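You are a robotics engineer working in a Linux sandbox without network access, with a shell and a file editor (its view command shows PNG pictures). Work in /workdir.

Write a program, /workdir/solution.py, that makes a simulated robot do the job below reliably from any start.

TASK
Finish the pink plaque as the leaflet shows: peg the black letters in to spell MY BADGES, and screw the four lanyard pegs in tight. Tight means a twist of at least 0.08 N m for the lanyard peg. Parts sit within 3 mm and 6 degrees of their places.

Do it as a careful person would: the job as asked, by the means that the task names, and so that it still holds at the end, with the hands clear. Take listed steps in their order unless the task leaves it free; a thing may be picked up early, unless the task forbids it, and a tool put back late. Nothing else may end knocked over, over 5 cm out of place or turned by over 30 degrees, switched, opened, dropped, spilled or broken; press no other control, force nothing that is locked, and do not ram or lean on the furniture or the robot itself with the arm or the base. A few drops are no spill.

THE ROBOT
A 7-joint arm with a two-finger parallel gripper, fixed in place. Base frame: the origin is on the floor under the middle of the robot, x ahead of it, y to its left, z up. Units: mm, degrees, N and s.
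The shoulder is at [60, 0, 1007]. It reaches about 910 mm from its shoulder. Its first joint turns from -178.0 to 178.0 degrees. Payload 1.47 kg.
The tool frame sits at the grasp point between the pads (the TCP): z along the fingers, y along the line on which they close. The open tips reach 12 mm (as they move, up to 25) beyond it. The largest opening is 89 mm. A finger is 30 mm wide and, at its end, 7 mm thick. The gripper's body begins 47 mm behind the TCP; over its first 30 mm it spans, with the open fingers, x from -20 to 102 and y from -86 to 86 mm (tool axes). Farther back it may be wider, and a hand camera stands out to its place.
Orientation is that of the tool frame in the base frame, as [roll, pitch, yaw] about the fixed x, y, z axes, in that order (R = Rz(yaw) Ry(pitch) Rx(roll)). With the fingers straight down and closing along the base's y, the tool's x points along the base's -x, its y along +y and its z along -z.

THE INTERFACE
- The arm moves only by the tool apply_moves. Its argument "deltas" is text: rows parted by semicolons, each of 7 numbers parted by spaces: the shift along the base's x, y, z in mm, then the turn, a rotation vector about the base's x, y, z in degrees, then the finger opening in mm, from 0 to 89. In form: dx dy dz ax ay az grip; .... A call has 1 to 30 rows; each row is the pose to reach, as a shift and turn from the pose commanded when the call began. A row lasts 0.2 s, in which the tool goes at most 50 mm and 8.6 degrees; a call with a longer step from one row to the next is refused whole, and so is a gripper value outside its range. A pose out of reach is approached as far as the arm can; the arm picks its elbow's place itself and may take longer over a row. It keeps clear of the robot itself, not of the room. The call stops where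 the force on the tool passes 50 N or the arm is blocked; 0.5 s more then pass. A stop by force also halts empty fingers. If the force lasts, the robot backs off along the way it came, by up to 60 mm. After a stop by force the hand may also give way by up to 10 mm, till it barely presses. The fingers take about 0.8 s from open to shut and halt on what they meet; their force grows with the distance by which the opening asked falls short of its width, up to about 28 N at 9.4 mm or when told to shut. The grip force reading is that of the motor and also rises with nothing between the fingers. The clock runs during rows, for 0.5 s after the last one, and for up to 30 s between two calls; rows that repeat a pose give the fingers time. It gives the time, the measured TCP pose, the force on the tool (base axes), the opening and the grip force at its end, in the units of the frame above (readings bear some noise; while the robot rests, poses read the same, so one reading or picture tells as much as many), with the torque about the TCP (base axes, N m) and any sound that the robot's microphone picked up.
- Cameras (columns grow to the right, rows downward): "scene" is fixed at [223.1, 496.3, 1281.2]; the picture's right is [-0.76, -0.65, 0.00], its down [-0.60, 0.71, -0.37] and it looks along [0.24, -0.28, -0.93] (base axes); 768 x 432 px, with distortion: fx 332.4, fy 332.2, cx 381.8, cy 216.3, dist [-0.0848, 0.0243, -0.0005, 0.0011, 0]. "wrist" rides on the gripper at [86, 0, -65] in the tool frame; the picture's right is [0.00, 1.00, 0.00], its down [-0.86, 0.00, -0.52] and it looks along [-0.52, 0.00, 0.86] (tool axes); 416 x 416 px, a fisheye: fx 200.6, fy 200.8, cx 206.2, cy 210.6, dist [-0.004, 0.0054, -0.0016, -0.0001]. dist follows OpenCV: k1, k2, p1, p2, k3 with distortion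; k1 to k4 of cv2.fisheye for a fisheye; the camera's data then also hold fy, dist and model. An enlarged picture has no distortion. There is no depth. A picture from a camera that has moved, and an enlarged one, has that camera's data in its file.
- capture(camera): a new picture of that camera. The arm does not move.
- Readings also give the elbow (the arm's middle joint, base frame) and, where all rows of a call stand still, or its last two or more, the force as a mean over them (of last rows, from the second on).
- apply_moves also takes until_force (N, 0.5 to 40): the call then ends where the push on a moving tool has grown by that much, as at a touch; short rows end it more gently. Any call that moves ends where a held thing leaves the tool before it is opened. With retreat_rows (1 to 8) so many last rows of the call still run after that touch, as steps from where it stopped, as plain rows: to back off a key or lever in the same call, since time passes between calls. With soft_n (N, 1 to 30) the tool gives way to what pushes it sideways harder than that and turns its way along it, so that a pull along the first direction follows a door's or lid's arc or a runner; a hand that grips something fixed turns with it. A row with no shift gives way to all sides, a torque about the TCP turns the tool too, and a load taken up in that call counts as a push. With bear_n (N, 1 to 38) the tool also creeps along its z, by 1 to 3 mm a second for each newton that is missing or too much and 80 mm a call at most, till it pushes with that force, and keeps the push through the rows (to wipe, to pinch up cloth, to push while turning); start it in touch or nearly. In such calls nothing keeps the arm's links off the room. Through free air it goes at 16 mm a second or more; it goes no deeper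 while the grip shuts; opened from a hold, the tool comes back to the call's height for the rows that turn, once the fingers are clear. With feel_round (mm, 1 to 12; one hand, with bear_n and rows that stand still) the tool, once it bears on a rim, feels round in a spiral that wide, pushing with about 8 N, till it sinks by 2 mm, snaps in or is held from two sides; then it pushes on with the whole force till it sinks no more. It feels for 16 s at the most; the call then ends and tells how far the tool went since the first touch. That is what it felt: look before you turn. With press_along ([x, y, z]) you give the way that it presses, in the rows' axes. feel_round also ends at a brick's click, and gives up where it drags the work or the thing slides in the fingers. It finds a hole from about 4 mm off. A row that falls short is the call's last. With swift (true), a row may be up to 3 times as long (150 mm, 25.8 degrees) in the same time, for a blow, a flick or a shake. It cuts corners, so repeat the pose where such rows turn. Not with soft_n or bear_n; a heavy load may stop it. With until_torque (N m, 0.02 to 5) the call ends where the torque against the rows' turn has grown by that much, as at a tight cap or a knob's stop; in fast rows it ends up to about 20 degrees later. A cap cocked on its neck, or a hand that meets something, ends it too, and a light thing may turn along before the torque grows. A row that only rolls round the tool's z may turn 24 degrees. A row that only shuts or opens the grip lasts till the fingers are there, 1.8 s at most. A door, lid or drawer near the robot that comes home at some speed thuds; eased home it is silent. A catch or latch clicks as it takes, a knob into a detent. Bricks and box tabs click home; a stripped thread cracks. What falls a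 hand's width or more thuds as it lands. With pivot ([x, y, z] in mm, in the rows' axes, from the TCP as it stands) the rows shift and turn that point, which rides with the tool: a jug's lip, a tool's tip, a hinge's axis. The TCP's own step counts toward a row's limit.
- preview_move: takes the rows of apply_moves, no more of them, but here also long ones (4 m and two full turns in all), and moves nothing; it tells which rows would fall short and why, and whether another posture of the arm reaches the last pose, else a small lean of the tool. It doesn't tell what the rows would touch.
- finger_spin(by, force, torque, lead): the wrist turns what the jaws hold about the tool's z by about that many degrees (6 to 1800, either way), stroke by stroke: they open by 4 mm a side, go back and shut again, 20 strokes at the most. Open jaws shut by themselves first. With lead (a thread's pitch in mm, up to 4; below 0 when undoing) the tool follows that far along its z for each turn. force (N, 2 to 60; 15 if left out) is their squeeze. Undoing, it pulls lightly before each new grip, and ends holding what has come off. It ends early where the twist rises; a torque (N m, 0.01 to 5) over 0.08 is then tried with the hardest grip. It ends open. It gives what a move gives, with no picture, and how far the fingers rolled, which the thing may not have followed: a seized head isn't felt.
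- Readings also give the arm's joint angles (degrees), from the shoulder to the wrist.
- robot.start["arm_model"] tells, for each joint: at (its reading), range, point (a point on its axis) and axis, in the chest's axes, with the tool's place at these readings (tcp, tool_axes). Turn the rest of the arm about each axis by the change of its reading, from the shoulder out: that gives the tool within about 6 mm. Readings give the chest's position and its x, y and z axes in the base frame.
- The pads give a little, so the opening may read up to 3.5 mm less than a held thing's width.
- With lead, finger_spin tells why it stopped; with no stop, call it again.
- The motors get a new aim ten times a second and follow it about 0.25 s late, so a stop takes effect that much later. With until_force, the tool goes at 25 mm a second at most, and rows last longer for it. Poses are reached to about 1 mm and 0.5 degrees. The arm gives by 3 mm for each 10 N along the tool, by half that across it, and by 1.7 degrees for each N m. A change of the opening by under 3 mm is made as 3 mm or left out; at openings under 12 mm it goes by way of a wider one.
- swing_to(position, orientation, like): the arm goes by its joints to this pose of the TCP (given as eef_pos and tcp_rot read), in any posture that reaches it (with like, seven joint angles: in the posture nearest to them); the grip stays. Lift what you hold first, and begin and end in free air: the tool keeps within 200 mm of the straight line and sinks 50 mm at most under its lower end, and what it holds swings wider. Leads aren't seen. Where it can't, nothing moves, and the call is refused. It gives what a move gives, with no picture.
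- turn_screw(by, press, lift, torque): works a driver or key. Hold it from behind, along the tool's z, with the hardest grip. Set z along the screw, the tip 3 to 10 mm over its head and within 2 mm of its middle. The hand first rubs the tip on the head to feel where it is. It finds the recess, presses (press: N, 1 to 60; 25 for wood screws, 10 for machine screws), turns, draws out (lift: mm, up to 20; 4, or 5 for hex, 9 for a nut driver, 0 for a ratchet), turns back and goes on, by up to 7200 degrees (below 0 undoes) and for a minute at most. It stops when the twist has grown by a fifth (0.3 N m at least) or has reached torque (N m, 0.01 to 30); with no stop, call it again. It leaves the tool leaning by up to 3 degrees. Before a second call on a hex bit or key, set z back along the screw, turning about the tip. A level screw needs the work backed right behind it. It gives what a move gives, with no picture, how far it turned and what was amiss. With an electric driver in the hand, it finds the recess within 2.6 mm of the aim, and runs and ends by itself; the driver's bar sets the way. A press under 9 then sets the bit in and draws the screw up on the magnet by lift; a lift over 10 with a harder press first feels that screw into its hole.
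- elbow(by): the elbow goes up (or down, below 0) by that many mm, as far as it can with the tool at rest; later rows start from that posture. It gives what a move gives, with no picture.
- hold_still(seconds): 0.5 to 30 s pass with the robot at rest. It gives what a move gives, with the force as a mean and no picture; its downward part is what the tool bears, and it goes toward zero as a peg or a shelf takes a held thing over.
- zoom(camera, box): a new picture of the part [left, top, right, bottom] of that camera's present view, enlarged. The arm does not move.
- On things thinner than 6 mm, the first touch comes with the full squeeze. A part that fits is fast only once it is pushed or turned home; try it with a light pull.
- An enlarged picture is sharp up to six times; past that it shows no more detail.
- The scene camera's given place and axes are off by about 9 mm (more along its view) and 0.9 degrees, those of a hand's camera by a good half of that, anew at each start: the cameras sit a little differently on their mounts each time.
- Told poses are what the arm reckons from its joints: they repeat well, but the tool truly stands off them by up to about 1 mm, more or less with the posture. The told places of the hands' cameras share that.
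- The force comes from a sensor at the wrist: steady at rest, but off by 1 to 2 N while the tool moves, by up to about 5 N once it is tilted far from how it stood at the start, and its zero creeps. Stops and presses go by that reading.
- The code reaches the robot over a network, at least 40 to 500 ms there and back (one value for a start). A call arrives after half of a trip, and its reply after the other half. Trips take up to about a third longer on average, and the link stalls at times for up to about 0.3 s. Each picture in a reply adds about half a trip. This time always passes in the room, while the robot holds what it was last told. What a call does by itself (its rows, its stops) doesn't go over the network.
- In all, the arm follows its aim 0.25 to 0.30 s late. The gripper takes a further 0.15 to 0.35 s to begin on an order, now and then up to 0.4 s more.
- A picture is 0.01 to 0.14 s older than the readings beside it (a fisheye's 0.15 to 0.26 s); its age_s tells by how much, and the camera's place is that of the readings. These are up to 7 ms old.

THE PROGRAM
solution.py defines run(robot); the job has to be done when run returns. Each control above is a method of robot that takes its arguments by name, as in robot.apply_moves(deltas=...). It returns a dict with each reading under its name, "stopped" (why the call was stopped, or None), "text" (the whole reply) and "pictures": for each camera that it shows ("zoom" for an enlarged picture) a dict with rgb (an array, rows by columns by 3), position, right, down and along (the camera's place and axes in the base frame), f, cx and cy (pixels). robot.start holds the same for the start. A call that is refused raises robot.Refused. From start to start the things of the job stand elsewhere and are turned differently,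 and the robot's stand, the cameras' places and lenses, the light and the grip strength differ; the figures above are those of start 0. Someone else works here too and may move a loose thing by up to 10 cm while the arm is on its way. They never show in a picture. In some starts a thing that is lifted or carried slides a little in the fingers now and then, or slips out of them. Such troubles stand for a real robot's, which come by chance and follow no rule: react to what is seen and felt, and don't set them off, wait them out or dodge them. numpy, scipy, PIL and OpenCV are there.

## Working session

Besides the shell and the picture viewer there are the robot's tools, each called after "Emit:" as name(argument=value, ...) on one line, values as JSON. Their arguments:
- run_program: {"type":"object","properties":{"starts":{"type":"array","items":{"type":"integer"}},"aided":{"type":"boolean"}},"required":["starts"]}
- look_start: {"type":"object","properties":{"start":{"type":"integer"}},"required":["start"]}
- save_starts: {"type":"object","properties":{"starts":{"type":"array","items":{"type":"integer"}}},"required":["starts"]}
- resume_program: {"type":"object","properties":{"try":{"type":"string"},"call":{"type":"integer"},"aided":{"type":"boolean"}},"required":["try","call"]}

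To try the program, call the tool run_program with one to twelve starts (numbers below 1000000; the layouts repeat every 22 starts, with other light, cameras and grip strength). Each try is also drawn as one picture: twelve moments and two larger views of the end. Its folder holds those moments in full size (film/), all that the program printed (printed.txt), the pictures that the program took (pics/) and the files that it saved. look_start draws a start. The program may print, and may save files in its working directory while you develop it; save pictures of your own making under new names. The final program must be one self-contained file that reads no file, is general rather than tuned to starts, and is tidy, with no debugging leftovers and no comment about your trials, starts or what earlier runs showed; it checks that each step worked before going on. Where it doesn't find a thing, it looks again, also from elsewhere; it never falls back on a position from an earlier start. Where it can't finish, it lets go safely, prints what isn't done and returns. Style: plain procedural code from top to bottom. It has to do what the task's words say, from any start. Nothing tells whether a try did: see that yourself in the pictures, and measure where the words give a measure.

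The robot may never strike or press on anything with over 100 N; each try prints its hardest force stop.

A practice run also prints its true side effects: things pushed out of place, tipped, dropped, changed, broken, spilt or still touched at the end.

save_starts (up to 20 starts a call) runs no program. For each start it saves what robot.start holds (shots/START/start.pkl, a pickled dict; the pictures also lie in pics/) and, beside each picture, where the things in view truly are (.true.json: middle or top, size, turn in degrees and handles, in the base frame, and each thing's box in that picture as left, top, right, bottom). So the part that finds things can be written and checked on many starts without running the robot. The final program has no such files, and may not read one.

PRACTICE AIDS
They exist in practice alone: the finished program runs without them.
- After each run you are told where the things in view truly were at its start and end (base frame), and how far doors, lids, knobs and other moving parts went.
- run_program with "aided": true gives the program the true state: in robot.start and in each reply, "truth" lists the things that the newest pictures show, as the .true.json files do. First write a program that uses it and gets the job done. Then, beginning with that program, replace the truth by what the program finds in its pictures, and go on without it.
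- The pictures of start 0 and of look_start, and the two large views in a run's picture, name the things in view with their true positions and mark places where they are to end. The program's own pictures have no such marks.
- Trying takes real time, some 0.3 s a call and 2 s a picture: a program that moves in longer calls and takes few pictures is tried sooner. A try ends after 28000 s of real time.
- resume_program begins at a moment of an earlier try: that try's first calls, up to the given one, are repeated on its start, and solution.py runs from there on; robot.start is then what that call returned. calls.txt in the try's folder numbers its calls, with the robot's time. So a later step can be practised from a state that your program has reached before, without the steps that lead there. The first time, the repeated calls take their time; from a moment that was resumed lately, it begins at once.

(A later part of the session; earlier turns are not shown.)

```bash
cd /workdir && cat src/g_survey.py
```

```text
# ---------------------------------------------------------------- finding the parts

CELL, YAWS = 1.5, np.arange(0, 360, 10)


def middle_of(part):
    return to_world(part.pose, part.shape.middle)


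def all_but(parts, *left_out):
    return [part for part in parts if not any(part is other for other in left_out)]


def dowel_places(part):
    return to_world(part.pose, np.array([(x, y, 0.0) for x, y in DOWELS.get(part.shape.name, [(0, 0)])]))


def usual_poses(shape):
    """The ways in which a part is laid out: its orientation and the usual heights of its middle."""
    if shape.name == PEG:
        return [(R, (12, 29)) for R in tipped(shape, LYING, 0, YAWS)[0]] + [(np.eye(3), (40, 48))]
    line = unit(np.append(np.subtract(*DOWELS[shape.name]), 0))
    return [(R, (14, 22, 30)) for tilt in (-26, -13, 0, 13, 26) for R in about_z(YAWS) @ turn(tilt * line)]


def tumbled_poses(shape):
    """The other ways in which it may end after a fall: leaning, on edge or upside down."""
    ways = [(180, 0)] + [(tilt, side) for tilt in (50, 90, 120, 150) for side in shape.sides]
    ways = [tipped(shape, tilt, side, YAWS[:1] if (shape.name, tilt) == (PEG, 180) else YAWS) for tilt, side in ways]
    return [(R, (height, height + 18)) for Rs, height in ways for R in Rs]


USUAL = {name: usual_poses(shape) for name, shape in SHAPES.items()}
TUMBLED = {name: tumbled_poses(shape) for name, shape in SHAPES.items()}


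def silhouette(shape, pose, view, grid):
    return rays_meet(shape, to_local(pose, view.pose[1]), to_local(pose, grid.reshape(-1, 3))).reshape(grid.shape[:2])


def over_bench(view, X):
    """Whether the view shows bench at the points: what the wood spans, or any other light top with the gaps in it."""
    if not hasattr(view, "bench"):
        r, _, b = np.moveaxis(view.rgb, -1, 0)
        wood = ndimage.binary_opening((view.warm > 0.5) & (b < 0.75 * r) | pink_mask(view), iterations=2)
        light = ndimage.binary_opening(view.grey > 0.6 * view.bright, iterations=4)
        view.bench = cv2.morphologyEx(np.uint8(light), cv2.MORPH_CLOSE, disc(25))
        if wood.sum() > 50:
            cv2.fillConvexPoly(view.bench, cv2.convexHull(np.int32(np.argwhere(wood)[:, ::-1])), 1)
    return in_sight(view, X) & (sample(view.bench, project(view, X)) > 0)


def blackness(view, grid):
    """1 where something black lies on the bench, 0 where not, and 0.5 where the view cannot tell."""
    black = np.float32(np.clip((0.36 - view.warm) / 0.1, 0, 1) * (view.grey < 0.6 * view.bright))
    return np.float32(np.where(over_bench(view, grid), sample(black, project(view, grid)), 0.5))


def on_leaflet(S, view, X):
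    """Whether the view shows the leaflet in the direction of the points."""
    path = X + np.linspace(0, 0.8, 12)[:, None, None] * (view.pose[1] - X)
    return (leaflet_top(S, path) > path[..., 2] + 25).any(0)


def over_plaque(S, X, margin):
    return (abs(to_local(S.plaque, X)[..., :2]) < PLAQUE_SIZE[:2] / 2 + margin).all(-1)


def unexplained(S, view, grid):
    """Where the view shows something black and thick that is none of the known parts."""
    known = np.zeros(grid.shape[:2], np.uint8)
    for part in S.parts:
        near = norm(grid - onto_plane(view, project(view, middle_of(part)[None]), grid[0, 0, 2])) < 48
        known[near] |= silhouette(part.shape, part.pose, view, grid[near][None])[0]
    black = (blackness(view, grid) > 0.6) & (cv2.dilate(known, disc(2)) == 0)
    black[black] = ~on_leaflet(S, view, grid[black])
    return cv2.morphologyEx(np.uint8(black), cv2.MORPH_OPEN, disc(2))


def in_line(shape, R, view, X, z):
    """The pose with its middle at height z on the line from the camera through X."""
    eye = view.pose[1]
    return R, eye + (X - eye) * (z - eye[2]) / (X[2] - eye[2]) - R @ shape.middle


def guesses(S, view, spot, resting):
    """The shapes and poses whose silhouettes best match what is black near the spot."""
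    grid, patch, found = plan_grid(spot, 36, CELL), blackness(view, plan_grid(spot, 60, CELL)), []
    for name, poses in resting.items():
        for R, heights in poses:
            shape, z = SHAPES[name], S.table + np.array(heights)
            inside = np.uint8(silhouette(shape, in_line(shape, R, view, spot, z[0]), view, grid))
            ring = cv2.dilate(inside, disc(2)) - inside
            match = cv2.matchTemplate(patch, np.float32(inside / inside.sum() - ring / ring.sum()), cv2.TM_CCORR)
            _, score, _, place = cv2.minMaxLoc(match)
            found.append((score, shape, in_line(shape, R, view, spot + np.append(np.array(place) * CELL - 24, 0), z[0]), z))
    return [guess for guess in sorted(found, key=lambda guess: -guess[0])[:6] if guess[0] > 0.45]


def best_views(views, X, least=0.5):
    """The three views that show the place round X most fully, sharply and from above."""
    ring, shown = about_z(np.arange(0, 360, 20))[:, :, 0] * 28 + X, []
    for view in views:
        share, line = in_sight(view, ring).mean(), view.pose[1] - X
        if share > least:
            shown.append((share ** 3 * view.f * line[2] ** 2 / norm(line) ** 3, view))
    return [view for _, view in sorted(shown, key=lambda s: -s[0])[:3]]


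def dowel_evidence(shape, pose, views):
    """From -1 to 1: whether the views show the pale dowels against the letter's back where the pose has them."""
    votes = []
    for view in views:
        X = to_world(pose, np.array([(x, y, -2.5) for x, y in DOWELS[shape.name]]))
        X = X[in_sight(view, X) & (unit(view.pose[1] - X) @ pose[0][:, 2] < -0.3)]
        votes += [np.clip((sample(view.warm, project(view, x[None])).item() - 0.27) / 0.08, -1, 1) for x in X]
    return np.mean(votes) if votes else 0


def likelier_twin(shape, pose, share, views, others=()):
    """Of a fitted letter and the same turned half round, the pose and share of the one that the views bear out."""
    if shape.name == PEG:
        return pose, share
    R = turn(TWINS[shape.name])
    twin = fit_shape(shape, compose(pose, (R, shape.middle - R @ shape.middle)), views, (3, 2, 1, 0.7, 0.7), others=others)
    value, rival = (fit[1] + 0.2 * dowel_evidence(shape, fit[0], views) for fit in ((pose, share), twin))
    return twin if rival > value + 0.04 else (pose, share)


def identify(S, view, spot, views):
    """The part that lies at a black spot in the view, or None; tumbled parts are allowed for after the first survey."""
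    best, sure = None, {part.shape.name for part in S.parts if part.seat is not None or part.score > 1.6} - {PEG}
    for resting, least in ((USUAL, 0.45), (TUMBLED, 0.6)):
        for match, shape, pose, levels in guesses(S, view, spot, {name: resting[name] for name in resting if name not in sure}):
            rough = fit_shape(shape, pose, [view], (3, 2, 1.5), 2)[0]
            for z in levels:
                pose = in_line(shape, rough[0], view, to_world(rough, shape.middle), z)
                pose, share = fit_shape(shape, pose, best_views(views, to_world(pose, shape.middle)), (4, 3, 2, 1.2, 0.8), 2)
                lowest = to_world(pose, shape.cloud)[:, 2].min() - S.table
                if share > least and -9 < lowest < 36 and (best is None or share + match > best.score):
                    best = SimpleNamespace(shape=shape, pose=pose, score=share + match, seat=None)
        if not S.surveys or best is not None and best.score > 1.55:
            break
    if best is not None:
        best.pose = refit(S, best, best.pose, best_views(views, middle_of(best)))[0]
    return best


def find_parts(S, views, keep=None):
    """Adds the parts that the views show to the known ones; they take the place of less likely ones, but not of keep."""
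    for view in views:
        grid = plan_grid(view.target * LEVEL + (S.table + 16) * UP, 210, CELL)
        untried = cv2.blur(np.float32(in_sight(view, grid)), (37, 37)) > 0.8
        for _ in range(12):
            density = cv2.GaussianBlur(np.float32(unexplained(S, view, grid)), (0, 0), 8) * untried
            if density.max() < 0.15:
                break
            spot = grid[np.unravel_index(density.argmax(), density.shape)]
            untried &= norm(grid - spot) > 24
            part = identify(S, (best_views(views, spot) + [view])[0], spot, views)
            if part is None:
                continue
            rivals = [other for other in S.parts if norm(middle_of(other) - middle_of(part)) < 18
                      or other.shape is part.shape and part.shape.name != PEG]
            if all(other.seat is None and other is not keep and other.score < part.score for other in rivals):
                S.parts = all_but(S.parts, *rivals) + [part]


def find_racks(S, views):
    """Finds the drying strip and block by their holes and by the parts that stand in them."""
    top, holes = S.table + STRIP_SIZE[2], []
    for part in S.parts:
        if part.pose[0][2, 2] > 0.995 and abs(part.pose[1][2] - top) < 2.5 and part.seat is None:
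            holes += list(dowel_places(part))
    for view in views:
        grid, rgb, around, seen = plan_picture(view, view.target * LEVEL + top * UP, 180, 0.6)
        wood = seen & (around[..., 2] < 0.95 * around[..., 1]) & (around[..., 1] > 0.7 * around[..., 0])
        for X, size in round_spots((1 - rgb[..., 1] / (around[..., 1] + 1)) / 0.25, wood, grid, 0.6):
            if 5 < size < 9.5 and all(norm((X - other) * LEVEL) > 5 for other in holes):
                holes.append(X)
    holes = np.array(holes).reshape(-1, 3) * LEVEL + top * UP
    for name, size, pattern, least in (("strip", STRIP_SIZE, STRIP_HOLES, 6), ("block", BLOCK_SIZE, BLOCK_HOLES, 3)):
        pose, pairs = match_pattern(pattern, holes, 2.0)
        if len(pairs) >= least:
            S.racks[name] = pose, rectangle(size)
            holes = holes[(abs(to_local(pose, holes)[:, :2]) > size[:2] / 2).any(1)]


def find_clutter(S, views):
    """Notes pink things other than the plaque as obstacles."""
    S.clutter = []
    for view in views:
        grid = plan_grid(view.target * LEVEL + (S.table + 18) * UP, 180, CELL)
        pink = (sample(np.float32(pink_mask(view)), project(view, grid)) > 0.5) & in_sight(view, grid)
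        pink &= ~over_plaque(S, grid, 22)
        pink[pink] = ~on_leaflet(S, view, grid[pink])
        pink = cv2.morphologyEx(cv2.morphologyEx(np.uint8(pink), cv2.MORPH_OPEN, disc(2)), cv2.MORPH_CLOSE, disc(7))
        S.clutter.append(grid[pink > 0] + 2 * UP)


def find_leaflet(S, views):
    """Finds the leaflet as the place behind the plaque where no view shows the bench's wood."""
    grid, tint = to_world(S.bench, plan_grid(STILL, 800, 4)[120:340]), 0
    for view in views:
        r, g, b = np.moveaxis(sample(view.rgb, project(view, grid)), -1, 0)
        tint = np.maximum(tint, in_sight(view, grid) * (g - b) / (r + 20))
    wood = np.float32(ndimage.binary_opening(tint > 0.55 * np.median(tint[15:60, 130:270])))
    S.leaflet, best = None, 0.55
    for yaw in range(-26, 27, 2):
        x, y, _ = np.moveaxis(plan_grid(STILL, 300, 4)[20:-45] @ about_z(yaw), -1, 0)
        beyond = np.maximum(abs(x) - LEAFLET_SIZE[0] / 2, -y - LEAFLET_SIZE[1] / 2)
        inside, around = (beyond < 0) & (y < -40), (beyond >= 0) & (beyond < 24) & (y < -40)
        match = cv2.matchTemplate(wood[70:], np.float32(around / around.sum() - 4 * inside / inside.sum()), cv2.TM_CCORR)
        _, score, _, (column, row) = cv2.minMaxLoc(match)
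        if score > best:
            S.leaflet, best = (S.bench[0] @ about_z(yaw), grid[70 + row + 55, column + 75]), score


# ---------------------------------------------------------------- keeping track of things


def refit(S, part, pose, views):
    """Fits a known part anew from pose."""
    others = all_but(S.parts, part)
    return likelier_twin(part.shape, *fit_shape(part.shape, pose, views, others=others), views, others)


def is_known(S, part):
    return any(part is other for other in S.parts)


def refresh(S, parts, views):
    """Fits the parts to the views that show them, and forgets those that are no longer there."""
    for part in parts:
        shown = best_views(views, middle_of(part))
        if shown:
            pose, share = refit(S, part, part.pose, shown)
            if share > 0.45:
                part.pose = pose
            else:
                S.parts = all_but(S.parts, part)


def seat_error(S, part, seat):
    """How far the part is off the seat: sideways, upward and in degrees."""
    R, t = compose(invert(S.plaque), part.pose)
    return norm((t - seat)[:2]), t[2], angle_between(R[:, 2], UP) if part.shape.name == PEG else norm(turn_of(R))


def assign_seats(S):
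    """Notes which parts are in their holes."""
    for part in S.parts:
        peg, part.seat = part.shape.name == PEG, None
        for k, (name, seat) in enumerate(JOBS):
            if name == part.shape.name and np.all(np.array(seat_error(S, part, seat)) < ((4, 9, 9) if peg else (2.5, 6, 9))):
                part.seat = k


def move_plaque(S, pose):
    for part in S.parts:
        if part.seat is not None:
            part.pose = compose(compose(pose, invert(S.plaque)), part.pose)
    S.plaque = pose


def track_plaque(S, view, doubt):
    """Follows the plaque, which may be off by doubt, by its free marks; counts those that match and those that do not."""
    found = find_marks(view, view.target * LEVEL + S.plaque[1] * UP, 150)
    found = found[(abs(to_local(S.plaque, found)[:, :2]) < (225, 58)).all(1)]
    off, marks = cKDTree(to_world(S.plaque, MARKS)[:, :2]).query(found[:, :2])
    near = off < 2 + 2 * doubt
    if near.sum() <= (~near).sum():
        return near.sum(), (~near).sum()
    pixels, marks = project(view, found[near]), MARKS[marks[near]]
    middle = to_world(S.plaque, marks).mean(0)

    def moved(x):
        return compose((about_z(x[3]), middle + x[:3] - about_z(x[3]) @ middle), S.plaque)

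    def residuals(x):
        errors = (project(view, to_world(moved(x), marks)) - pixels).ravel() / 0.25
        return np.concatenate([errors, x / (doubt, doubt, 0.5, doubt / 4)])

    move_plaque(S, moved(gauss_newton(residuals, np.zeros(4), pixels.size)[0]))
    return near.sum(), (~near).sum()


def place_plaque(S, views):
    """Finds the plaque anew by its marks and by the parts that stand in it."""
    points = [X for part in S.parts for X in dowel_places(part)
              if part.pose[0][2, 2] > 0.99 and -1.5 < part.pose[1][2] - S.plaque[1][2] < (8 if part.shape.name == PEG else 3)]
    for view in views:
        points += [X for X in find_marks(view, view.target * LEVEL + S.plaque[1] * UP, 150) if all(norm(X - Y) > 6 for Y in points)]
    pose, matched = match_pattern(MARKS, np.reshape(points, (-1, 3)) * LEVEL + S.plaque[1] * UP, 2.5)
    if len(matched) >= 8:
        S.plaque = pose
    assign_seats(S)


def look_from_above(S, stations):
    """Views of places on the bench, given in its frame."""
    room, views = chart(S), []
    set_grip(S, 89)
    for along, across in stations:
        try:
            aim(S, room, on_bench(S, along, across), on_bench(S, along, min(across - 40, 20), 240))
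            views.append(look(S, on_bench(S, along, across), 165))
        except Setback as trouble:
            print(f"One place was not looked at: {trouble}.")
    return views


def survey(S, views):
    """Brings what is known of the parts and the plaque up to date."""
    refresh(S, S.parts, views)
    find_parts(S, views)
    place_plaque(S, views)
    S.surveys += 1


def survey_bench(S):
    """Looks over the whole bench, from other places each time."""
    shift = (0, 80, -40, 40, -80)[S.surveys % 5]
    views = look_from_above(S, [(along - shift, -175) for along in range(-480, 481, 160)]
                            + [(along + shift, 25) for along in range(480, -481, -160)])
    if len(views) < 10:
        raise Setback("too little of the bench was seen")
    find_leaflet(S, views)
    survey(S, views)
    find_racks(S, views)
    find_clutter(S, views)


def survey_round(S, X, doubtful=None):
    """Looks at a place from four sides; the doubtful part is made out afresh."""
    ring = about_z(np.arange(0, 360, 90) + 35 * S.surveys)[:, :2, 0] * 75
    views = look_from_above(S, to_local(S.bench, X)[:2] + ring)
    S.parts = all_but(S.parts, doubtful)
    survey(S, views)


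def survey_plaque(S):
    places = to_world(S.plaque, np.outer((210, 70, -70, -210), (1, 0, 0)))
    survey(S, look_from_above(S, to_local(S.bench, places)[:, :2]))


def look_at_seat(S, seat):
    """Makes sure of the plaque's place at a seat, since the work shifts it a little."""
    target = to_world(S.plaque, seat)
    set_grip(S, 89)
    aim(S, chart(S), target, target + S.bench[0] @ (0, -30, 180))
    matched, stray = track_plaque(S, look(S, target, 100), 3)
    if matched <= stray:
        survey_plaque(S)
```

```bash
cd /workdir && cat src/h_plan.py
```

```text
# ---------------------------------------------------------------- planning grasps

PICK_GAP, RELEASE_GAP, SPARE_GAP = 3.5, 2.5, 3.0  # between a pad and the part


def grasp_axes(closing, pitch):
    """The tool's orientation over a part, closing along a level direction and pitched about it."""
    y = about_z(closing)[:, :, 0]
    z = turn(y * pitch[:, None]) @ -UP
    return np.stack([np.cross(y, z), y, z], -1)


def pairs(first, second):
    return (grid.ravel() for grid in np.meshgrid(first, second, indexing="ij"))


def grasp_set(*kinds):
    R, tips, width, cost = (np.concatenate(column) for column in zip(*kinds))
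    return SimpleNamespace(tool=(R, tips - R[:, :, 2] * fingertip(width)[:, None]), width=width, cost=cost)


def wall_grasps(shape, outer, direction):
    """Grasps from the front and from the back that close in one direction on outer walls which face each other."""
    closing, side, pitch, depth = combinations([direction], range(-30, 31, 3), range(-64, 65, 8), (-1.5, 2.5, 4.5, 6.5))
    R = grasp_axes(closing, pitch)
    across = np.cross(R[:, :, 1], -UP)
    tips = shape.middle * LEVEL + side[:, None] * across + (depth + 15 * abs(np.sin(np.radians(pitch))))[:, None] * UP
    wall = np.column_stack([shape.rim[outer], np.full(len(outer), THICK - 0.7)])
    x, y, z = (R[:, :, k] @ wall.T - dot(R[:, :, k], tips)[:, None] for k in range(3))
    reached = (abs(x) < 17.5 + 9 * abs(np.sin(np.radians(pitch)))[:, None]) & (z < 1)
    firm = (abs(x) < 12.5) & (z < -4) & (abs(R[:, :2, 1] @ shape.normals[outer].T) > 0.92)
    low, high = np.where(reached, y, 99).min(1), np.where(reached, y, -99).max(1)
    along = across @ (wall - shape.middle).T
    (a0, a1), (b0, b1) = ((np.where(touch, along, 99).min(1), np.where(touch, along, -99).max(1))
                          for touch in (firm & (y < low[:, None] + 0.4), firm & (y > high[:, None] - 0.4)))
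    width, skew = high - low, np.maximum(a0 - b1, b0 - a1)
    good = (skew < 0.15 * width) & (a0 <= a1) & (b0 <= b1) & (width > 20)
    off_middle = np.maximum.reduce([np.maximum(a0, b0), -np.minimum(a1, b1), 0 * a0])
    cost = np.maximum(skew, -6) / 4 + off_middle / 12 + (pitch / 25) ** 2 + abs(depth - 2.5) / 4 + abs(side) / 40
    tips += R[:, :, 1] * ((low + high) / 2)[:, None]
    # For a letter at the edge of the arm's reach, the hand may also lean a little across the pads.
    k, roll = pairs(np.flatnonzero(good), (0, -10, 10))
    k, roll = (v[(roll == 0) | (depth[k] == 4.5)] for v in (k, roll))
    lean = abs(np.sin(np.radians(roll)))
    front = (R[k] @ turn(np.outer(roll, [1, 0, 0])), tips[k] - (lean * width[k] / 2)[:, None] * UP,
             width[k] + lean * THICK, cost[k] + abs(roll) / 2)
    return front, (np.diag([1, 1, -1]) @ front[0] * [-1, 1, 1], THICK * UP + front[1] * [1, 1, -1], *front[2:])


def letter_grasps(shape):
    """Tool poses in the letter's frame."""
    hull = cv2.convexHull(np.float32(shape.rim))[:, 0]
    outer = np.flatnonzero([cv2.pointPolygonTest(hull, tuple(X), True) < 5 for X in shape.rim.tolist()])[::2]
    return grasp_set(*(kind for direction in range(0, 360, 5) for kind in wall_grasps(shape, outer, direction)))


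def peg_grasps():
    """Tool poses in the peg's frame: across its head, or else across its foot or end to end."""
    closing, pitch, side, depth = combinations(range(0, 360, 10), range(-110, 111, 5), (-7, 0, 7), (4.5, 7.5))
    R = grasp_axes(closing, pitch)
    head = (R, HEAD * UP + R[:, :, 0] * side[:, None] + R[:, :, 2] * depth[:, None], np.full(len(R), 25.9),
            abs(side) / 14 + (7.5 - depth) / 4 + abs(pitch) / 90)
    R = grasp_axes(*combinations(range(0, 360, 10), range(115, 246, 5)))
    foot = (R, 1.5 * UP + 6 * R[:, :, 2], np.full(len(R), 17.9), np.full(len(R), 4.0))
    closing, flip, skew, roll, side = combinations(range(0, 360, 10), (-90, 90), range(-24, 25, 12), (-8, 0, 8), (-8, -4, 0, 4, 8))
    R = grasp_axes(closing, 0 * flip + 90) @ about_z(flip + skew) @ turn(np.outer(roll, [1, 0, 0]))
    lengthwise = (R, 17 * UP + R[:, :, 0] * side[:, None] + 5 * R[:, :, 2], np.full(len(R), 50.0),
                  3 + abs(side) / 6 + abs(skew) / 12 + abs(roll) / 8)
    return grasp_set(head, foot, lengthwise)


GRASPS = {name: letter_grasps(SHAPES[name]) for name in GLYPHS}
GRASPS[PEG] = peg_grasps()


def way_in(R):
    """The direction from which the hand comes: the steepest one along the pads."""
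    y = R[..., 1]
    return unit(UP - y * y[..., 2:])


def fits(room, tool, width, gap):
    """Whether the hand has room to come in with this gap and to shut."""
    before = shifted(tool, 10 * way_in(tool[0]))
    return np.minimum.reduce([hand_room(room, tool, width), hand_room(room, tool, width + 2 * gap),
                              hand_room(room, before, width + 2 * gap)]) > 0


def lean_cost(R):
    lean = angle_between(R[..., 2], -UP)
    return np.where(lean < 68, (lean / 40) ** 2 + (np.maximum(lean - 50, 0) / 6) ** 2, np.inf)


def effort(room, tool, width, gap, cost, enough=150):
    """Adds to the cost how awkward each tool pose is, and makes it infinite where the pose will not do.

    The poses are tried from the cheapest on, till there are enough good ones."""
    tips = headroom(room.tight, tool, on_fingers(np.array([(-15, 7, 0), (15, 7, 0.0)]), width + 2 * gap))
    cost, total = np.where(tips > 0, cost + lean_cost(tool[0]), np.inf), np.full(len(cost), np.inf)
    k = np.isfinite(cost)
    strain = np.maximum(*(joints_for(shifted(some(tool, k), back * way_in(tool[0][k])))[1] for back in (0, 40)))
    cost[k] += np.where(strain < 1, 2 * strain ** 2, np.inf)
    order = cheapest(cost, len(cost))
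    for k in np.array_split(order, len(order) // 200 + 1):
        k = k[fits(room, some(tool, k), width[k], gap)]
        total[k] = cost[k] + 1.5 * ~fits(room, some(tool, k), width[k], gap + SPARE_GAP)
        if np.isfinite(total).sum() >= enough:
            break
    return total


def cheapest(cost, most):
    return np.argsort(cost)[:min(most, np.isfinite(cost).sum())]


def goals(S, part, seat):
    """The poses in which the part is let go at its seat; a peg may be turned any way."""
    if part.shape.name == PEG:
        R = about_z(np.arange(0, 360, 10))
        return compose(S.plaque, (R, np.tile(seat + UNSCREWED * UP, (len(R), 1))))
    return compose(S.plaque, (np.eye(3)[None], seat[None]))


def plan_move(room, grasps, pose, targets, cost):
    """The best grasp of a part at pose with which it can be let go at one of the targets (all tilted alike), or None."""
    most, lean = min(20000 // len(targets[0]), 4000), lean_cost(targets[0][0] @ grasps.tool[0])
    cost = effort(room, compose(pose, grasps.tool), grasps.width, PICK_GAP, cost + lean, most)
    g, t = pairs(cheapest(cost, most), np.arange(len(targets[0])))
    cost = effort(room, compose(some(targets, t), some(grasps.tool, g)), grasps.width[g], RELEASE_GAP, cost[g] - lean[g])
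    for k in cheapest(cost, 1):
        return SimpleNamespace(index=g[k], grasp=some(grasps.tool, g[k]), width=grasps.width[g[k]],
                               target=some(targets, t[k]), cost=cost[k])
    return None


def laid_poses(S, room, shape, tilt, side=0):
    """Poses in which the part, tipped so, could be laid down for a while on a free place of the plaque or the strip."""
    spots = [to_world(S.plaque, np.array([x, y, 0.0])) for y in (-30, 0, 20) for x in range(-190, 191, 20)]
    holes = [to_world(S.plaque, MARKS)]
    if "strip" in S.racks:
        spots += [to_world(S.racks["strip"][0], np.array([x, 0, 0.0])) for x in range(-240, 241, 20)]
        holes.append(S.racks["strip"][0][1] + STRIP_HOLES @ S.racks["strip"][0][0][:, :2].T)
    free = []
    for spot in sorted(spots, key=lambda X: abs(norm((X - SHOULDER) * LEVEL) - 520)):
        if room.wide[chart_cells(plan_grid(spot, 30, 6))].max() < spot[2] + 4 and all(norm(spot - X) > 45 for X in free):
            free.append(spot)
    R, height = tipped(shape, tilt, side, np.arange(0, 360, 15))
    spot, k = pairs(np.arange(len(free[:6])), np.arange(len(R)))
    R, t = R[k], np.reshape(free, (-1, 3))[spot] - R[k] @ shape.middle + height * UP
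    clear = np.ones(len(t), bool)
    for x, y in DOWELS.get(shape.name, []):
        clear &= cKDTree(np.vstack(holes)[:, :2]).query((R @ (x, y, 0) + t)[:, :2])[0] > 8
    return R[clear], t[clear]


def plan_detour(S, room, part, targets, cost, final_cost):
    """The best move to a place from which the part can then be taken to one of the targets, or None."""
    grasps, laid = GRASPS[part.shape.name], laid_poses(S, room, part.shape, LYING * (part.shape.name == PEG))
    laid = some(laid, norm(compose(laid, (np.eye(3), part.shape.middle))[1] - middle_of(part)) > 20)
    if not len(laid[0]):
        return None
    R = laid[0][0] @ grasps.tool[0]
    g, t = pairs(np.flatnonzero((R[:, 2, 2] < -0.75) & (abs(R[:, 2, 1]) < 0.1)), np.arange(0, len(targets[0]), 2))
    at_seat = effort(room, compose(some(targets, t), some(grasps.tool, g)), grasps.width[g], RELEASE_GAP, final_cost[g], 2000)
    good = cheapest(at_seat, 2000)
    good = good[np.unique(g[good], return_index=True)[1]]
    k, t = pairs(good[::len(good) // 150 + 1], np.arange(len(laid[0])))
    onward = effort(room, compose(some(laid, t), some(grasps.tool, g[k])), grasps.width[g[k]], PICK_GAP, at_seat[k], 4000)
    onward = onward.reshape(-1, len(laid[0])).min(0, initial=np.inf)
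    for most in (12, 100) * bool(np.isfinite(onward).any()):
        move = plan_move(room, grasps, part.pose, some(laid, cheapest(onward, most)), cost)
        if move is not None:
            return move
    return None


def plan_turn(S, room, part, cost):
    """A move that leaves a tumbled part as nearly upright as can be, or at least out in the open; or None."""
    grasps, peg, now = GRASPS[part.shape.name], part.shape.name == PEG, angle_between(part.pose[0][:, 2], UP)
    tilts = [tilt for tilt in ((LYING, 100, 115) if peg else (0, 35, 72, 90)) if tilt < now - 30]
    if now > 120 and not over_plaque(S, middle_of(part), -30):
        tilts.append(180)
    for tilt in tilts:
        moves = []
        for side in [0] if peg or tilt % 180 == 0 else range(0, 360, 30):
            laid = laid_poses(S, room, part.shape, tilt, side)
            if len(laid[0]):
                level = abs(grasps.tool[0][:, :, 1] @ laid[0][0, 2]) < 0.3
                moves.append(plan_move(room, grasps, part.pose, laid, np.where(level, cost, np.inf)))
        if any(moves):
            return min(filter(None, moves), key=lambda move: move.cost)
    return None


def plan(S, part, seat):
    """How to take the part to its seat, or else to a place from which it can be taken there; or None."""
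    grasps, targets, room = GRASPS[part.shape.name], goals(S, part, seat), chart(S, part)
    cost = grasps.cost + S.shunned.get(part.shape.name, 0)
    seen = cost
    if part.shape.name == PEG:
        axis = part.pose[0][:, 2]
        if abs(axis[2]) < 0.9:
            across = unit(np.cross(UP, axis))
            part.pose = np.column_stack([np.cross(across, axis), across, axis]), part.pose[1]
        # Seen end on, a peg's head hides its stud from the camera.
        sight = angle_between(HEAD * UP - compose(grasps.tool, (np.eye(3), CAMERA_AT))[1], -UP)
        seen = np.where(sight > 21, cost + np.maximum(40 - sight, 0) / 12, np.inf)
    direct = plan_move(room, grasps, part.pose, targets, seen)
    move = direct or plan_detour(S, room, part, targets, cost, seen) or plan_turn(S, room, part, cost)
    if move is not None:
        move.part, move.final = part, move is direct
    return move


def plan_push(S, part, view):
    """The tool pose from which the shut fingers can slide the part into the open, and the way to go; or None."""
    room, middle, X = chart(S, part), middle_of(part), to_world(part.pose, part.shape.cloud[::2])
    floor, axis = room.bare[chart_cells(middle)], part.pose[0][:, 2]
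    space = cv2.distanceTransform(cv2.dilate(np.uint8(abs(room.bare - floor) < 4), disc(5)), cv2.DIST_L2, 5)
    way, quarter, lean = combinations(range(0, 360, 2), range(0, 360, 90), (0, 15, 30))
    along, shut = about_z(way)[:, :, 0], 0 * way
    R = turn(np.outer(lean, np.cross(outward(middle), UP))) @ grasp_axes(way + quarter, shut)
    tips = on_fingers(TIP_SKIN, shut) @ R.swapaxes(1, 2)
    p = middle - R[:, :, 2] * fingertip(0)
    p -= along * (dot(tips, along[:, None]).max(1) + dot(p, along) - (X @ along.T).min(0) + 4)[:, None]
    p[:, 2] = max(floor + 3, X[:, 2].max() - 18) - tips[..., 2].min(1)
    cost, to_beat = lean / 30, space[chart_cells(X)].min() + 2
    if part.shape.name == PEG:
        # A peg that is pushed sideways rolls off.
        cost += 6 * (1 - abs(along @ axis))
    elif abs(axis[2]) < 0.5:
        # A letter on edge is pushed over onto its back.
        cost, to_beat = cost + 60 * (1 + along @ unit(axis * LEVEL)), -20
    k, best = np.arange(len(way)), None
    for length in range(0, 201, 5):
        tool, shift = (R[k], p[k] + length * along[k]), max(length - 4, 0) * along[k][:, None]
        clear, strain = space[chart_cells(X + shift)].min(1), joints_for(tool)[1]
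        good = (clear > 0) & (strain < 1) & (hand_room(room, tool, shut[k]) > 0)
        good &= over_bench(view, plan_grid(middle * LEVEL + floor * UP, 25, 25).reshape(-1, 3) + shift).all(1)
        k, gain = k[good], (np.minimum(clear, 23) - length / 30 - cost[k] - strain)[good]
        if not len(k):
            break
        if length >= 20 and gain.max() > to_beat:
            best, to_beat = (some((R, p), k[gain.argmax()]), length * along[k[gain.argmax()]]), gain.max()
    return best
```

```bash
cd /workdir && cat src/i_job.py; cat exp/dev.py exp/faults.py
```

```text
# ---------------------------------------------------------------- handling a part


def widest_gap(room, tool, width, gaps):
    return next((gap for gap in gaps if fits(room, tool, np.float64(width), gap)), None)


def inspect(S, move):
    """Brings the open hand over the part and looks at it from two heights; tells whether it is turned as was thought."""
    part, room = move.part, chart(S)
    tool = compose(part.pose, move.grasp)
    set_grip(S, 89)
    travel(S, shifted(tool, 100 * unit(way_in(tool[0]) - tool[0][:, 2])), room)
    far = look(S, middle_of(part), 95)
    refresh(S, [part], [far])
    if not is_known(S, part):
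        raise Setback("it is not where it was")
    find_parts(S, [far], keep=part)
    tool = compose(part.pose, move.grasp)
    if norm(turn_of(tool[0] @ S.R.T)) > 25:
        return False
    stops = [shifted(tool, height * way_in(tool[0])) for height in range(35, 101, 10)]
    stop = next((stop for stop in stops if hand_room(room, stop, np.float64(89)) > 6), stops[-1])
    if not glide(S, stop[1], stop[0], until_force=6):
        raise Setback("the hand met something")
    near = look(S, middle_of(part), 45)
    refresh(S, [part], [far, near])
    if not is_known(S, part) or fit_shape(part.shape, part.pose, [near], (1,), others=all_but(S.parts, part))[1] < 0.3:
        S.parts = all_but(S.parts, part)
        raise Setback("it is not where it was")
    return norm(turn_of(part.pose[0] @ move.grasp[0] @ S.R.T)) < 25


def pick_up(S, move):
    """Grips the part and lifts it clear; tells whether the grasp still fitted what was seen from near."""
    part, room = move.part, chart(S, move.part)
    tools = [shifted(compose(part.pose, move.grasp), rise * UP) for rise in (0, 0.7, 1.4)]
    gaps = [widest_gap(room, tool, move.width, (6.5, 5, PICK_GAP, 2.7)) for tool in tools]
    (R, p), gap = max(zip(tools, gaps), key=lambda choice: choice[1] or 0)
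    if gap is None or joints_for((R, p))[1] > 1.15:
        return False
    S.grip = min(move.width + 2 * gap, 89)
    glide(S, p + 25 * way_in(R), R, settle=4)
    if not glide(S, p, R, until_force=5):
        if norm(S.p - p) > 3:
            raise Setback("the hand met something")
        glide(S, S.p + 0.6 * UP)
    set_grip(S, 0)
    if not move.width - 7 < S.width < move.width + 4:
        raise Setback("the grip missed")
    S.parts, S.origin, part.seat = all_but(S.parts, part), part.pose, None
    S.load, S.load_width, S.in_hand = part, S.width, compose(invert((S.R, S.p)), part.pose)
    if not glide(S, S.p + 14 * way_in(R), step=5, settle=0, until_force=10):
        raise Setback("it is caught")
    glide(S, S.p + 20 * way_in(R), settle=0)
    return True


def measure_load(S):
    """Finds how the part sits in the fingers; it may have slid or swung."""
    view = look(S, to_world(compose((S.R, S.p), S.in_hand), S.load.shape.middle), 44)

    def fit(in_hand, reaches=REACHES):
        return fit_shape(S.load.shape, compose(view.tool, in_hand), [view], reaches, others=S.parts, stiff=0.15)

    # A shining wall shows a second edge, so the narrow search is trusted more than the wide one.
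    narrow, wide = fit(S.in_hand, REACHES[4:]), fit(S.in_hand)
    pose, share = wide if wide[1] > narrow[1] + 0.05 else narrow
    pads, to_beat = fingertip(S.width) * UP, share + 0.15
    for swung, slid in zip(*combinations((0, -12, 12, -24, 24), (0, 6))):
        if share > 0.72:
            break
        R = turn([0, swung, 0])
        other = fit(compose((R, pads - R @ pads + slid * UP), S.in_hand))
        if other[1] > max(share, to_beat):
            pose, share = other
    if share < 0.4:
        raise Setback("its place in the fingers cannot be made out")
    S.in_hand = compose(invert(view.tool), pose)


def let_go(S):
    room, part, S.load = chart(S), S.load, None
    gap = widest_gap(room, (S.R, S.p + 1.5 * UP), S.width, (6.5, 5, 3.5)) or RELEASE_GAP
    part.pose = compose((S.R, S.p), S.in_hand)
    S.parts.append(part)
    set_grip(S, S.width + 1 + 2 * gap)
    glide(S, S.p + 45 * way_in(S.R), step=10)


def lay_down(S, pose):
    """Lowers the load to about this pose, till it touches, and lets it go."""
    R, p = compose(pose, invert(S.in_hand))
    travel(S, (R, p + 25 * UP), chart(S))
    glide(S, p - 12 * UP, step=3, until_force=3)
    let_go(S)


def push_clear(S, part):
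    """Slides a part that no grasp fits to an open place on the bench."""
    middle, room = middle_of(part), chart(S)
    aim(S, room, middle, middle + S.bench[0] @ (0, -30, 230))
    push = plan_push(S, part, look(S, middle, 170))
    if push is None:
        raise Setback("no grasp was found")
    (R, p), way = push
    set_grip(S, 0)
    travel(S, (R, p + 35 * UP), room)
    if not glide(S, p, R, until_force=4):
        raise Setback("the hand met something")
    glide(S, p + way, step=5, until_force=4)
    part.pose = shifted(part.pose, (S.p - p) * LEVEL)
    glide(S, S.p - 3 * unit(way))
    glide(S, S.p + 50 * UP)
    survey_round(S, middle_of(part), part)


def tool_for_seat(S, seat):
    """The tool pose that holds the load upright in its seat."""
    R = S.plaque[0]
    if S.load.shape.name == PEG:
        R = S.R @ S.in_hand[0]
        R = turn(turn_onto(R[:, 2], UP)) @ R
    return compose((R, to_world(S.plaque, seat)), invert(S.in_hand))


def touch_down(S, seat, offset):
    """Lowers the load over its seat till it touches; returns how far it then stands above the seat."""
    R, p = tool_for_seat(S, seat)
    for _ in range(4):
        glide(S, p + offset + 11.5 * UP, R)
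        if norm((S.p - p - offset) * LEVEL) < 0.2 and norm(turn_of(R @ S.R.T)) < 0.4:
            break
    for force in (2.5, 4):
        glide(S, S.p * LEVEL + (p - 2.5) * UP, step=2, until_force=force)
        if S.p[2] - p[2] < 1:
            break
    return S.p[2] - p[2]


def insert(S, move, seat):
    """Puts the dowels or the stud of the load into the plaque and lets go."""
    room, peg = chart(S), S.load.shape.name == PEG
    travel(S, shifted(compose(move.target, invert(S.in_hand)), 35 * UP), room)
    measure_load(S)
    matched, stray = track_plaque(S, look(S, to_world(S.plaque, seat), 110), 1)
    if stray > matched + 1:
        raise Setback("the plaque has moved")
    face, ring = None, about_z(np.arange(0, 360, 60))[:, :, 0] * (1.2 if peg else 0.8)
    for tries, offset in enumerate([STILL, *ring, *(2 * ring)]):
        hover = shifted(tool_for_seat(S, seat), 13 * UP)
        if hand_room(room, hover, np.float64(S.width)) < -1 or joints_for(hover)[1] > 1.2:
            raise Setback("it sits badly in the fingers")
        if norm(turn_of(hover[0] @ S.R.T)) > 20:
            travel(S, hover, room)
        if peg and face is None:
            # The stud sinks under 3 mm into an insert, so the face beside it is felt first.
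            face = touch_down(S, seat, -9 * S.plaque[0][:, 1])
            glide(S, S.p + 4 * UP, settle=0)
        glide(S, hover[1], hover[0])
        measure_load(S)
        if touch_down(S, seat, offset) < (face - (1.8 if tries < 7 else 1.3) if peg else 4.5):
            return let_go(S)
        glide(S, S.p + 5 * UP, settle=0)
    raise Setback("it would not go into its holes")


def check_letter(S, part, seat):
    """Looks whether the letter lies flat in its seat, and presses it home if it stands proud."""
    for _ in range(3):
        set_grip(S, 89)
        track_plaque(S, look(S, to_world(S.plaque, seat), 110), 2)
        refresh(S, [part], [look(S, middle_of(part), 50)])
        assign_seats(S)
        if part.seat is None or not is_known(S, part):
            raise Setback("it did not stay in its holes")
        _, height, angle = seat_error(S, part, seat)
        if height < 1.8 and angle < 3:
            return
        p = dowel_places(part).mean(0) * LEVEL + (S.plaque[1][2] + THICK + fingertip(0)) * UP
        set_grip(S, 0)
        R = turn(turn_onto(S.R[:, 2], -UP)) @ S.R
        R = R if joints_for((R, p))[1] < 1 else S.R
        glide(S, p + 25 * UP, R)
        glide(S, p - 2 * UP, step=3, until_force=7)
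        glide(S, S.p + 35 * UP)
    raise Setback("it stands proud of the plaque")


def screw_in(S, part, seat):
    """Takes the peg that stands in an insert from above and turns it till it is tight."""
    room, spins = chart(S, part), np.arange(155, -166, -10)
    grip = (25 + fingertip(26)) * UP
    p = to_world(S.plaque, seat) + grip
    free = hand_room(room, (hand_axes(p + 0 * spins[:, None], -UP + 0 * spins[:, None], spins), p), np.float64(42)) > 0
    # Short strokes keep the camera from swinging into the leaflet.
    stroke = 1000 if free.all() else max(10 * np.argmin(free) - 25, 40)
    set_grip(S, 60)
    travel(S, (hand_axes(p, -UP, 120.0), p + 45 * UP), chart(S))
    view = look(S, middle_of(part), 42)
    refresh(S, [part], [view])
    assign_seats(S)
    if part.seat is None or not is_known(S, part):
        raise Setback("it did not stay in its insert")
    height = UNSCREWED if seat_error(S, part, seat)[1] > 4 else max(seat_error(S, part, seat)[1], 0)
    foot = onto_plane(view, project(view, part.pose[1][None]), S.plaque[1][2] + height)[0]
    p = foot - height * part.pose[0][:, 2] * LEVEL + grip
    S.grip = 42
    for _ in range(2):
        glide(S, p + 20 * UP, hand_axes(p, -UP, 120.0))
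    if not glide(S, p, until_force=5):
        raise Setback("the hand met something")
    rolled, tight = 0, False
    for _ in range(2400 // stroke + 1):
        reply = note(S, S.robot.finger_spin(by=int(stroke), torque=TIGHT, lead=PITCH))
        S.grip, rolled, tight = S.width, rolled + reply["fingers rolled"], "twist" in (reply["stopped"] or "")
        if tight or rolled > 1900:
            break
    set_grip(S, 50)
    glide(S, S.p + 40 * UP)
    part.pose = shifted(part.pose, -min(rolled / 360 * PITCH, height) * UP)
    refresh(S, [part], [look(S, middle_of(part), 42)])
    if not tight or not is_known(S, part) or seat_error(S, part, seat)[1] > 2:
        raise Setback("it did not screw down")
    move_plaque(S, shifted(S.plaque, (part.pose[1] - to_world(S.plaque, seat)) * LEVEL))
    part.pose = part.pose[0], to_world(S.plaque, seat)


# ---------------------------------------------------------------- the job

MOST_SETBACKS = 9  # for one part


def seated(S, job):
    return next((part for part in S.parts if part.seat == job), None)


def loose_parts(S, name):
    return [part for part in S.parts if part.shape.name == name and part.seat is None]


def choose_move(S, name, seat):
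    """The best move for any loose part of that name, or None; one that lies on the plaque comes first."""
    if not loose_parts(S, name):
        survey_bench(S)
    if not loose_parts(S, name):
        raise Setback(f"the {name} was not found")
    moves = [move for move in (plan(S, part, seat) for part in loose_parts(S, name)) if move is not None]
    return min(moves, default=None, key=lambda move: (not over_plaque(S, middle_of(move.part), 0), not move.final, move.cost))


def shun(S, move):
    """Makes grasps like one that failed less likely to be chosen."""
    R = GRASPS[move.part.shape.name].tool[0]
    alike = (angle_between(R[:, :, 1], move.grasp[0][:, 1]) < 12) & (angle_between(R[:, :, 2], move.grasp[0][:, 2]) < 12)
    S.shunned[move.part.shape.name] = S.shunned.get(move.part.shape.name, 0) + alike


def attempt(step, S, *arguments):
    """Runs a step; tells whether it went without a setback."""
    try:
        step(S, *arguments)
    except (Setback, S.robot.Refused) as trouble:
        print(f"Setback in {step.__name__}: {trouble}.")
        return False
    return True


def put_back(S, pose):
    glide(S, S.p + 15 * UP)
    lay_down(S, pose)


def free_hand(S):
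    """Puts down what is still held, where it came from or else below the hand, and takes the hand up."""
    if S.load is not None:
        attempt(put_back, S, S.origin)
    if S.load is not None:
        attempt(put_back, S, compose((S.R, S.p - 60 * UP), S.in_hand))
    if S.load is not None:
        let_go(S)
    if S.grip < S.width - 3:
        set_grip(S, S.width + 8)
    if S.p[2] < S.table + 100:
        glide(S, S.p + 50 * way_in(S.R))


def seat_part(S, job):
    """Brings a part to its seat, by way of other places if need be, and makes it fast there."""
    name, seat = JOBS[job]
    for _ in range(8):
        if seated(S, job) is not None:
            S.move = None
            return (screw_in if name == PEG else check_letter)(S, seated(S, job), seat)
        look_at_seat(S, seat)
        S.move = move = choose_move(S, name, seat)
        if move is None:
            push_clear(S, loose_parts(S, name)[S.surveys % len(loose_parts(S, name))])
            continue
        if not (inspect(S, move) and pick_up(S, move)):
            continue
        if move.final:
            insert(S, move, seat)
            move.part.seat = job
        else:
            lay_down(S, move.target)
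            survey_round(S, middle_of(move.part), move.part)
    raise Setback(f"the {name} does not get to its seat")


def do_job(S, job):
    """Seats one part; after each setback it looks round and tries again. Tells whether it worked."""
    for _ in range(min(6, MOST_SETBACKS - S.setbacks[job])):
        S.move = None
        if attempt(seat_part, S, job):
            return True
        S.setbacks[job] += 1
        place = S.p
        attempt(free_hand, S)
        if S.move is not None:
            shun(S, S.move)
        if S.setbacks[job] % 3:
            attempt(survey_round, S, place, S.move and S.move.part)
        else:
            attempt(survey_bench, S)
    return False


def is_home(S, job):
    part = seated(S, job)
    return part is not None and np.all(np.array(seat_error(S, part, JOBS[job][1])) < (2.5, 2.5, 5))


def finish(S, jobs):
    """Works till a look along the plaque shows these jobs done, or for three rounds."""
    for _ in range(3):
        if S.done.issuperset(jobs):
            return
        S.done |= {job for job in jobs if job not in S.done and do_job(S, job)}
        attempt(survey_plaque, S)
        S.done = {job for job in S.done if is_home(S, job)}


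def get_bearings(S):
    find_plaque(S)
    measure_camera(S)
    survey_bench(S)


def withdraw(S):
    free_hand(S)
    aim(S, chart(S), S.plaque[1], on_bench(S, 0, -160, 350))


def run(robot):
    S = SimpleNamespace(robot=robot, grip=89.0, mount=np.zeros(6), table=BENCH_HEIGHT, plaque=None, bench=None,
                        leaflet=None, racks={}, parts=[], clutter=[], surveys=0,
                        move=None, load=None, origin=None, shunned={}, setbacks=[0] * len(JOBS), done=set())
    note(S, robot.start)
    if any(attempt(get_bearings, S) for _ in range(3)):
        finish(S, range(len(SEATS)))
        finish(S, range(len(JOBS)))
        attempt(withdraw, S)
    missing = [name for job, (name, _) in enumerate(JOBS) if job not in S.done]
    print("Not done: " + ", ".join(missing) if missing else "All letters are in and all pegs are tight.")


# ---- dev wrappers
import pickle, time, faulthandler, sys, traceback
faulthandler.dump_traceback_later(12000, exit=True, file=open('watchdog.txt','w'))
LOG=[]; T0=time.time(); TR=open('trace.txt','w',buffering=1); G=globals(); CUR={}
def tr(*a):
    S=CUR.get('S'); print(f"[{S.reply['clock']:.0f}s #{len(LOG)} c{CUR.get('n',0)}]" if S else '',*a,file=TR)
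def r1(v,n=1): return np.round(np.array(v,float),n).tolist()
_print=print
def wrapfn(name,before=None,after=None):
    f=G[name]
    def g(*a,**k):
        x=before(*a,**k) if before else None
        r=f(*a,**k)
        if after: after(r,x,*a,**k)
        return r
    g.__name__=name; G[name]=g
def _look(v,x,S,target,radius): LOG.append(dict(rgb=v.rgb.astype(np.uint8),f=v.f,centre=v.centre,tool=v.tool,opening=S.width,target=target,tag=sys._getframe(2).f_code.co_name,mount=S.mount.copy(),plaque=S.plaque,fits=[]))
wrapfn('look',None,_look)
def _note(S,reply): CUR['S']=S; CUR['n']=CUR.get('n',0)+1; S.reply=reply
def _note2(r,x,S,reply):
    if reply.get('stopped') and ('force' not in reply['stopped'] and 'push' not in reply['stopped']): tr('  stopped:',reply['stopped'])
    for l in str(reply.get('text','')).splitlines():
        if any(w in l.lower() for w in ('sound','heard','thud','crack','click','left the','slip')): tr('  SOUND',l[:200])
wrapfn('note',_note,_note2)
def _refit(r,x,S,part,pose,views):
    if LOG: LOG[-1]['fits'].append((part.shape.name,r[0],r[1])); LOG[-1].setdefault('from',pose)
    if sys._getframe(3).f_code.co_name!='survey' or r[1]<0.6: tr('   fit',part.shape.name[0],round(r[1],2),'d',r1(to_world(r[0],part.shape.middle)-to_world(pose,part.shape.middle)),'ang',r1(norm(turn_of(r[0][0]@pose[0].T))))
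wrapfn('refit',None,_refit)
def _ml(r,x,S):
    e=LOG[-1]; a,b=compose(e['tool'],x),compose(e['tool'],S.in_hand); sh=S.load.shape; v=make_view(dict(rgb=e['rgb'],right=[1,0,0],down=[0,1,0],along=[0,0,1],f=e['f'],cx=e['centre'][0],cy=e['centre'][1],position=[0,0,0])); v.tool=e['tool']; blind_to_fingers(mount_camera(S,v),S.width)
    s=fit_shape(sh,b,[v],(0.7,),others=S.parts)[1]; e['fits'].append((sh.name,b,s)); e['from']=a
    tr('   held',sh.name[0],round(s,2),'d',r1(to_world(b,sh.middle)-to_world(a,sh.middle)),'ang',r1(norm(turn_of(b[0]@a[0].T))))
wrapfn('measure_load',lambda S:S.in_hand,_ml)
def _mv(m,x,S,name,seat):
    if m is None: return tr('MOVE',name,'None PUSH')
    R=m.grasp[0]; T=compose(m.part.pose,m.grasp); tr('MOVE',name,'final' if m.final else 'DETOUR','at',r1(middle_of(m.part),0),'tilt',r1(angle_between(m.part.pose[0][:,2],UP),0),'cost',r1(m.cost),'w',r1(m.width),'theta',r1(heading(R[:,1]),0),'pitch',r1(np.degrees(np.arctan2(R[2,0],-R[2,2])),0),'roll',r1(np.degrees(np.arcsin(R[2,1])),0),'q',r1(joints_for(T)[0],0))
wrapfn('choose_move',None,_mv)
wrapfn('pick_up',None,lambda r,x,S,m: tr('  picked',r,'w',S.width,'of',r1(m.width)))
wrapfn('touch_down',None,lambda r,x,S,seat,o: tr('  touch',r1(o),'->',r1(r,2),'F',r1(S.force)))
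wrapfn('track_plaque',lambda S,v,d:S.plaque,lambda r,x,S,v,d: tr('   plaque',r1(to_world(S.plaque,to_local(x,v.target))-v.target,2),r1(turn_of(S.plaque[0]@x[0].T)[2],2),'none' if x is S.plaque else '',int(r[0]),int(r[1]),'doubt',d))
wrapfn('check_letter',None,lambda r,x,S,p,seat: tr('  OK',p.shape.name,r1(seat_error(S,p,seat))))
wrapfn('screw_in',None,lambda r,x,S,p,seat: tr('  OK peg'))
def _sv(r,x,S,st):
    tr('SURVEY',len(st),''.join(sorted(p.shape.name[0]+('*' if p.seat is not None else '') for p in S.parts)),list(S.racks),S.leaflet is not None,r1(S.plaque[1]))
    pickle.dump({k:v for k,v in vars(S).items() if k not in('robot','reply','parts','load','move')}|dict(parts=[(p.shape.name,p.pose,p.seat) for p in S.parts]),open(f'state{S.surveys}.pkl','wb'))
wrapfn('survey',None,_sv)
wrapfn('measure_camera',None,lambda r,x,S: tr('mount',r1(S.mount,2),r1(S.plaque[1])))
def print(*a,**k):
    if k.get('file') is None: tr('PRINT',*a)
    _print(*a,**k)
def _gl(r,x,S,p,*a,**k):
    if not r and sys._getframe(2).f_code.co_name not in ('touch_down','lay_down'): tr('  STOP in',sys._getframe(2).f_code.co_name,'short by',r1(S.p-p),'F',r1(S.force))
wrapfn('glide',None,_gl)
_run=run
def run(robot):
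    try: _run(robot)
    except BaseException: tr(traceback.format_exc()); raise
    finally: pickle.dump((LOG,{}),open('log.pkl','wb')); tr('real',round(time.time()-T0),'MB',__import__('resource').getrusage(0).ru_maxrss//1000)
def _sb(r,x,S):
    tr('BENCH',''.join(sorted(p.shape.name[0]+('*' if p.seat is not None else '') for p in S.parts)),list(S.racks),S.leaflet is not None)
    pickle.dump({k:v for k,v in vars(S).items() if k not in('robot','reply','parts','load','move')}|dict(parts=[(p.shape.name,p.pose,p.seat) for p in S.parts]),open(f'state{S.surveys}.pkl','wb'))
wrapfn('survey_bench',None,_sb)
wrapfn('plan_push',None,lambda r,x,S,part,v: tr('PUSH',r1(middle_of(part)),r and (r1(r[0][1]),r1(r[1]),r1(joints_for(r[0])[0],0))))


# ---- dev fault injection: drops and a mistaken plaque place
FR=SimpleNamespace(rng=None,drops=0,shifts=0)
def _drop(r,x,S,p,z,spin):
    if FR.rng is None: FR.rng=np.random.default_rng(int(abs(S.plaque[1][0]*1000)) if S.plaque is not None else int(S.reply['clock']*1000))
    if S.load is not None and FR.rng.random()<0.07 and FR.drops<3:
        FR.drops+=1; pose=compose((S.R,S.p),S.in_hand)
        tr('PRINT INJECT drop',S.load.shape.name,r1(to_world(pose,S.load.shape.middle),0),'tilt',r1(angle_between(pose[0][:,2],UP),0))
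        set_grip(S,min(S.width+7,89)); set_grip(S,0)
wrapfn('swing',None,_drop)
def _shift(S,move,seat):
    if FR.shifts<1 and FR.rng.random()<0.04:
        FR.shifts+=1; d=about_z(FR.rng.uniform(0,360))[:,0]*FR.rng.uniform(30,70); R=about_z(FR.rng.uniform(-6,6))
        tr('PRINT INJECT plaque',r1(d)); old=S.plaque; move_plaque(S,(R@S.plaque[0],S.plaque[1]+d)); move.target=compose(compose(S.plaque,invert(old)),move.target)
wrapfn('insert',_shift,None)
```

```bash
cd /workdir && ls runs/020_start74 | head -30; grep -n -i "force\|stop" runs/020_start74/calls.txt | head -60; wc -l runs/020_start74/calls.txt; head -5 runs/020_start74/calls.txt | cut -c1-250; cat runs/020_start74/printed.txt
```

```text
calls.txt
film
film.png
log.pkl
pics
printed.txt
solution.py
state1.pkl
state2.pkl
state3.pkl
state4.pkl
state5.pkl
state6.pkl
state7.pkl
state8.pkl
trace.txt
watchdog.txt
824 runs/020_start74/calls.txt
1 0.1 s zoom
2 1.7 s swing_to
3 3.0 s apply_moves
4 3.0 s zoom
5 4.5 s swing_to
Setback in seat_part: it slipped out of the fingers.
Setback in seat_part: it slipped out of the fingers.
Setback in seat_part: it slipped out of the fingers.
All letters are in and all pegs are tight.
```

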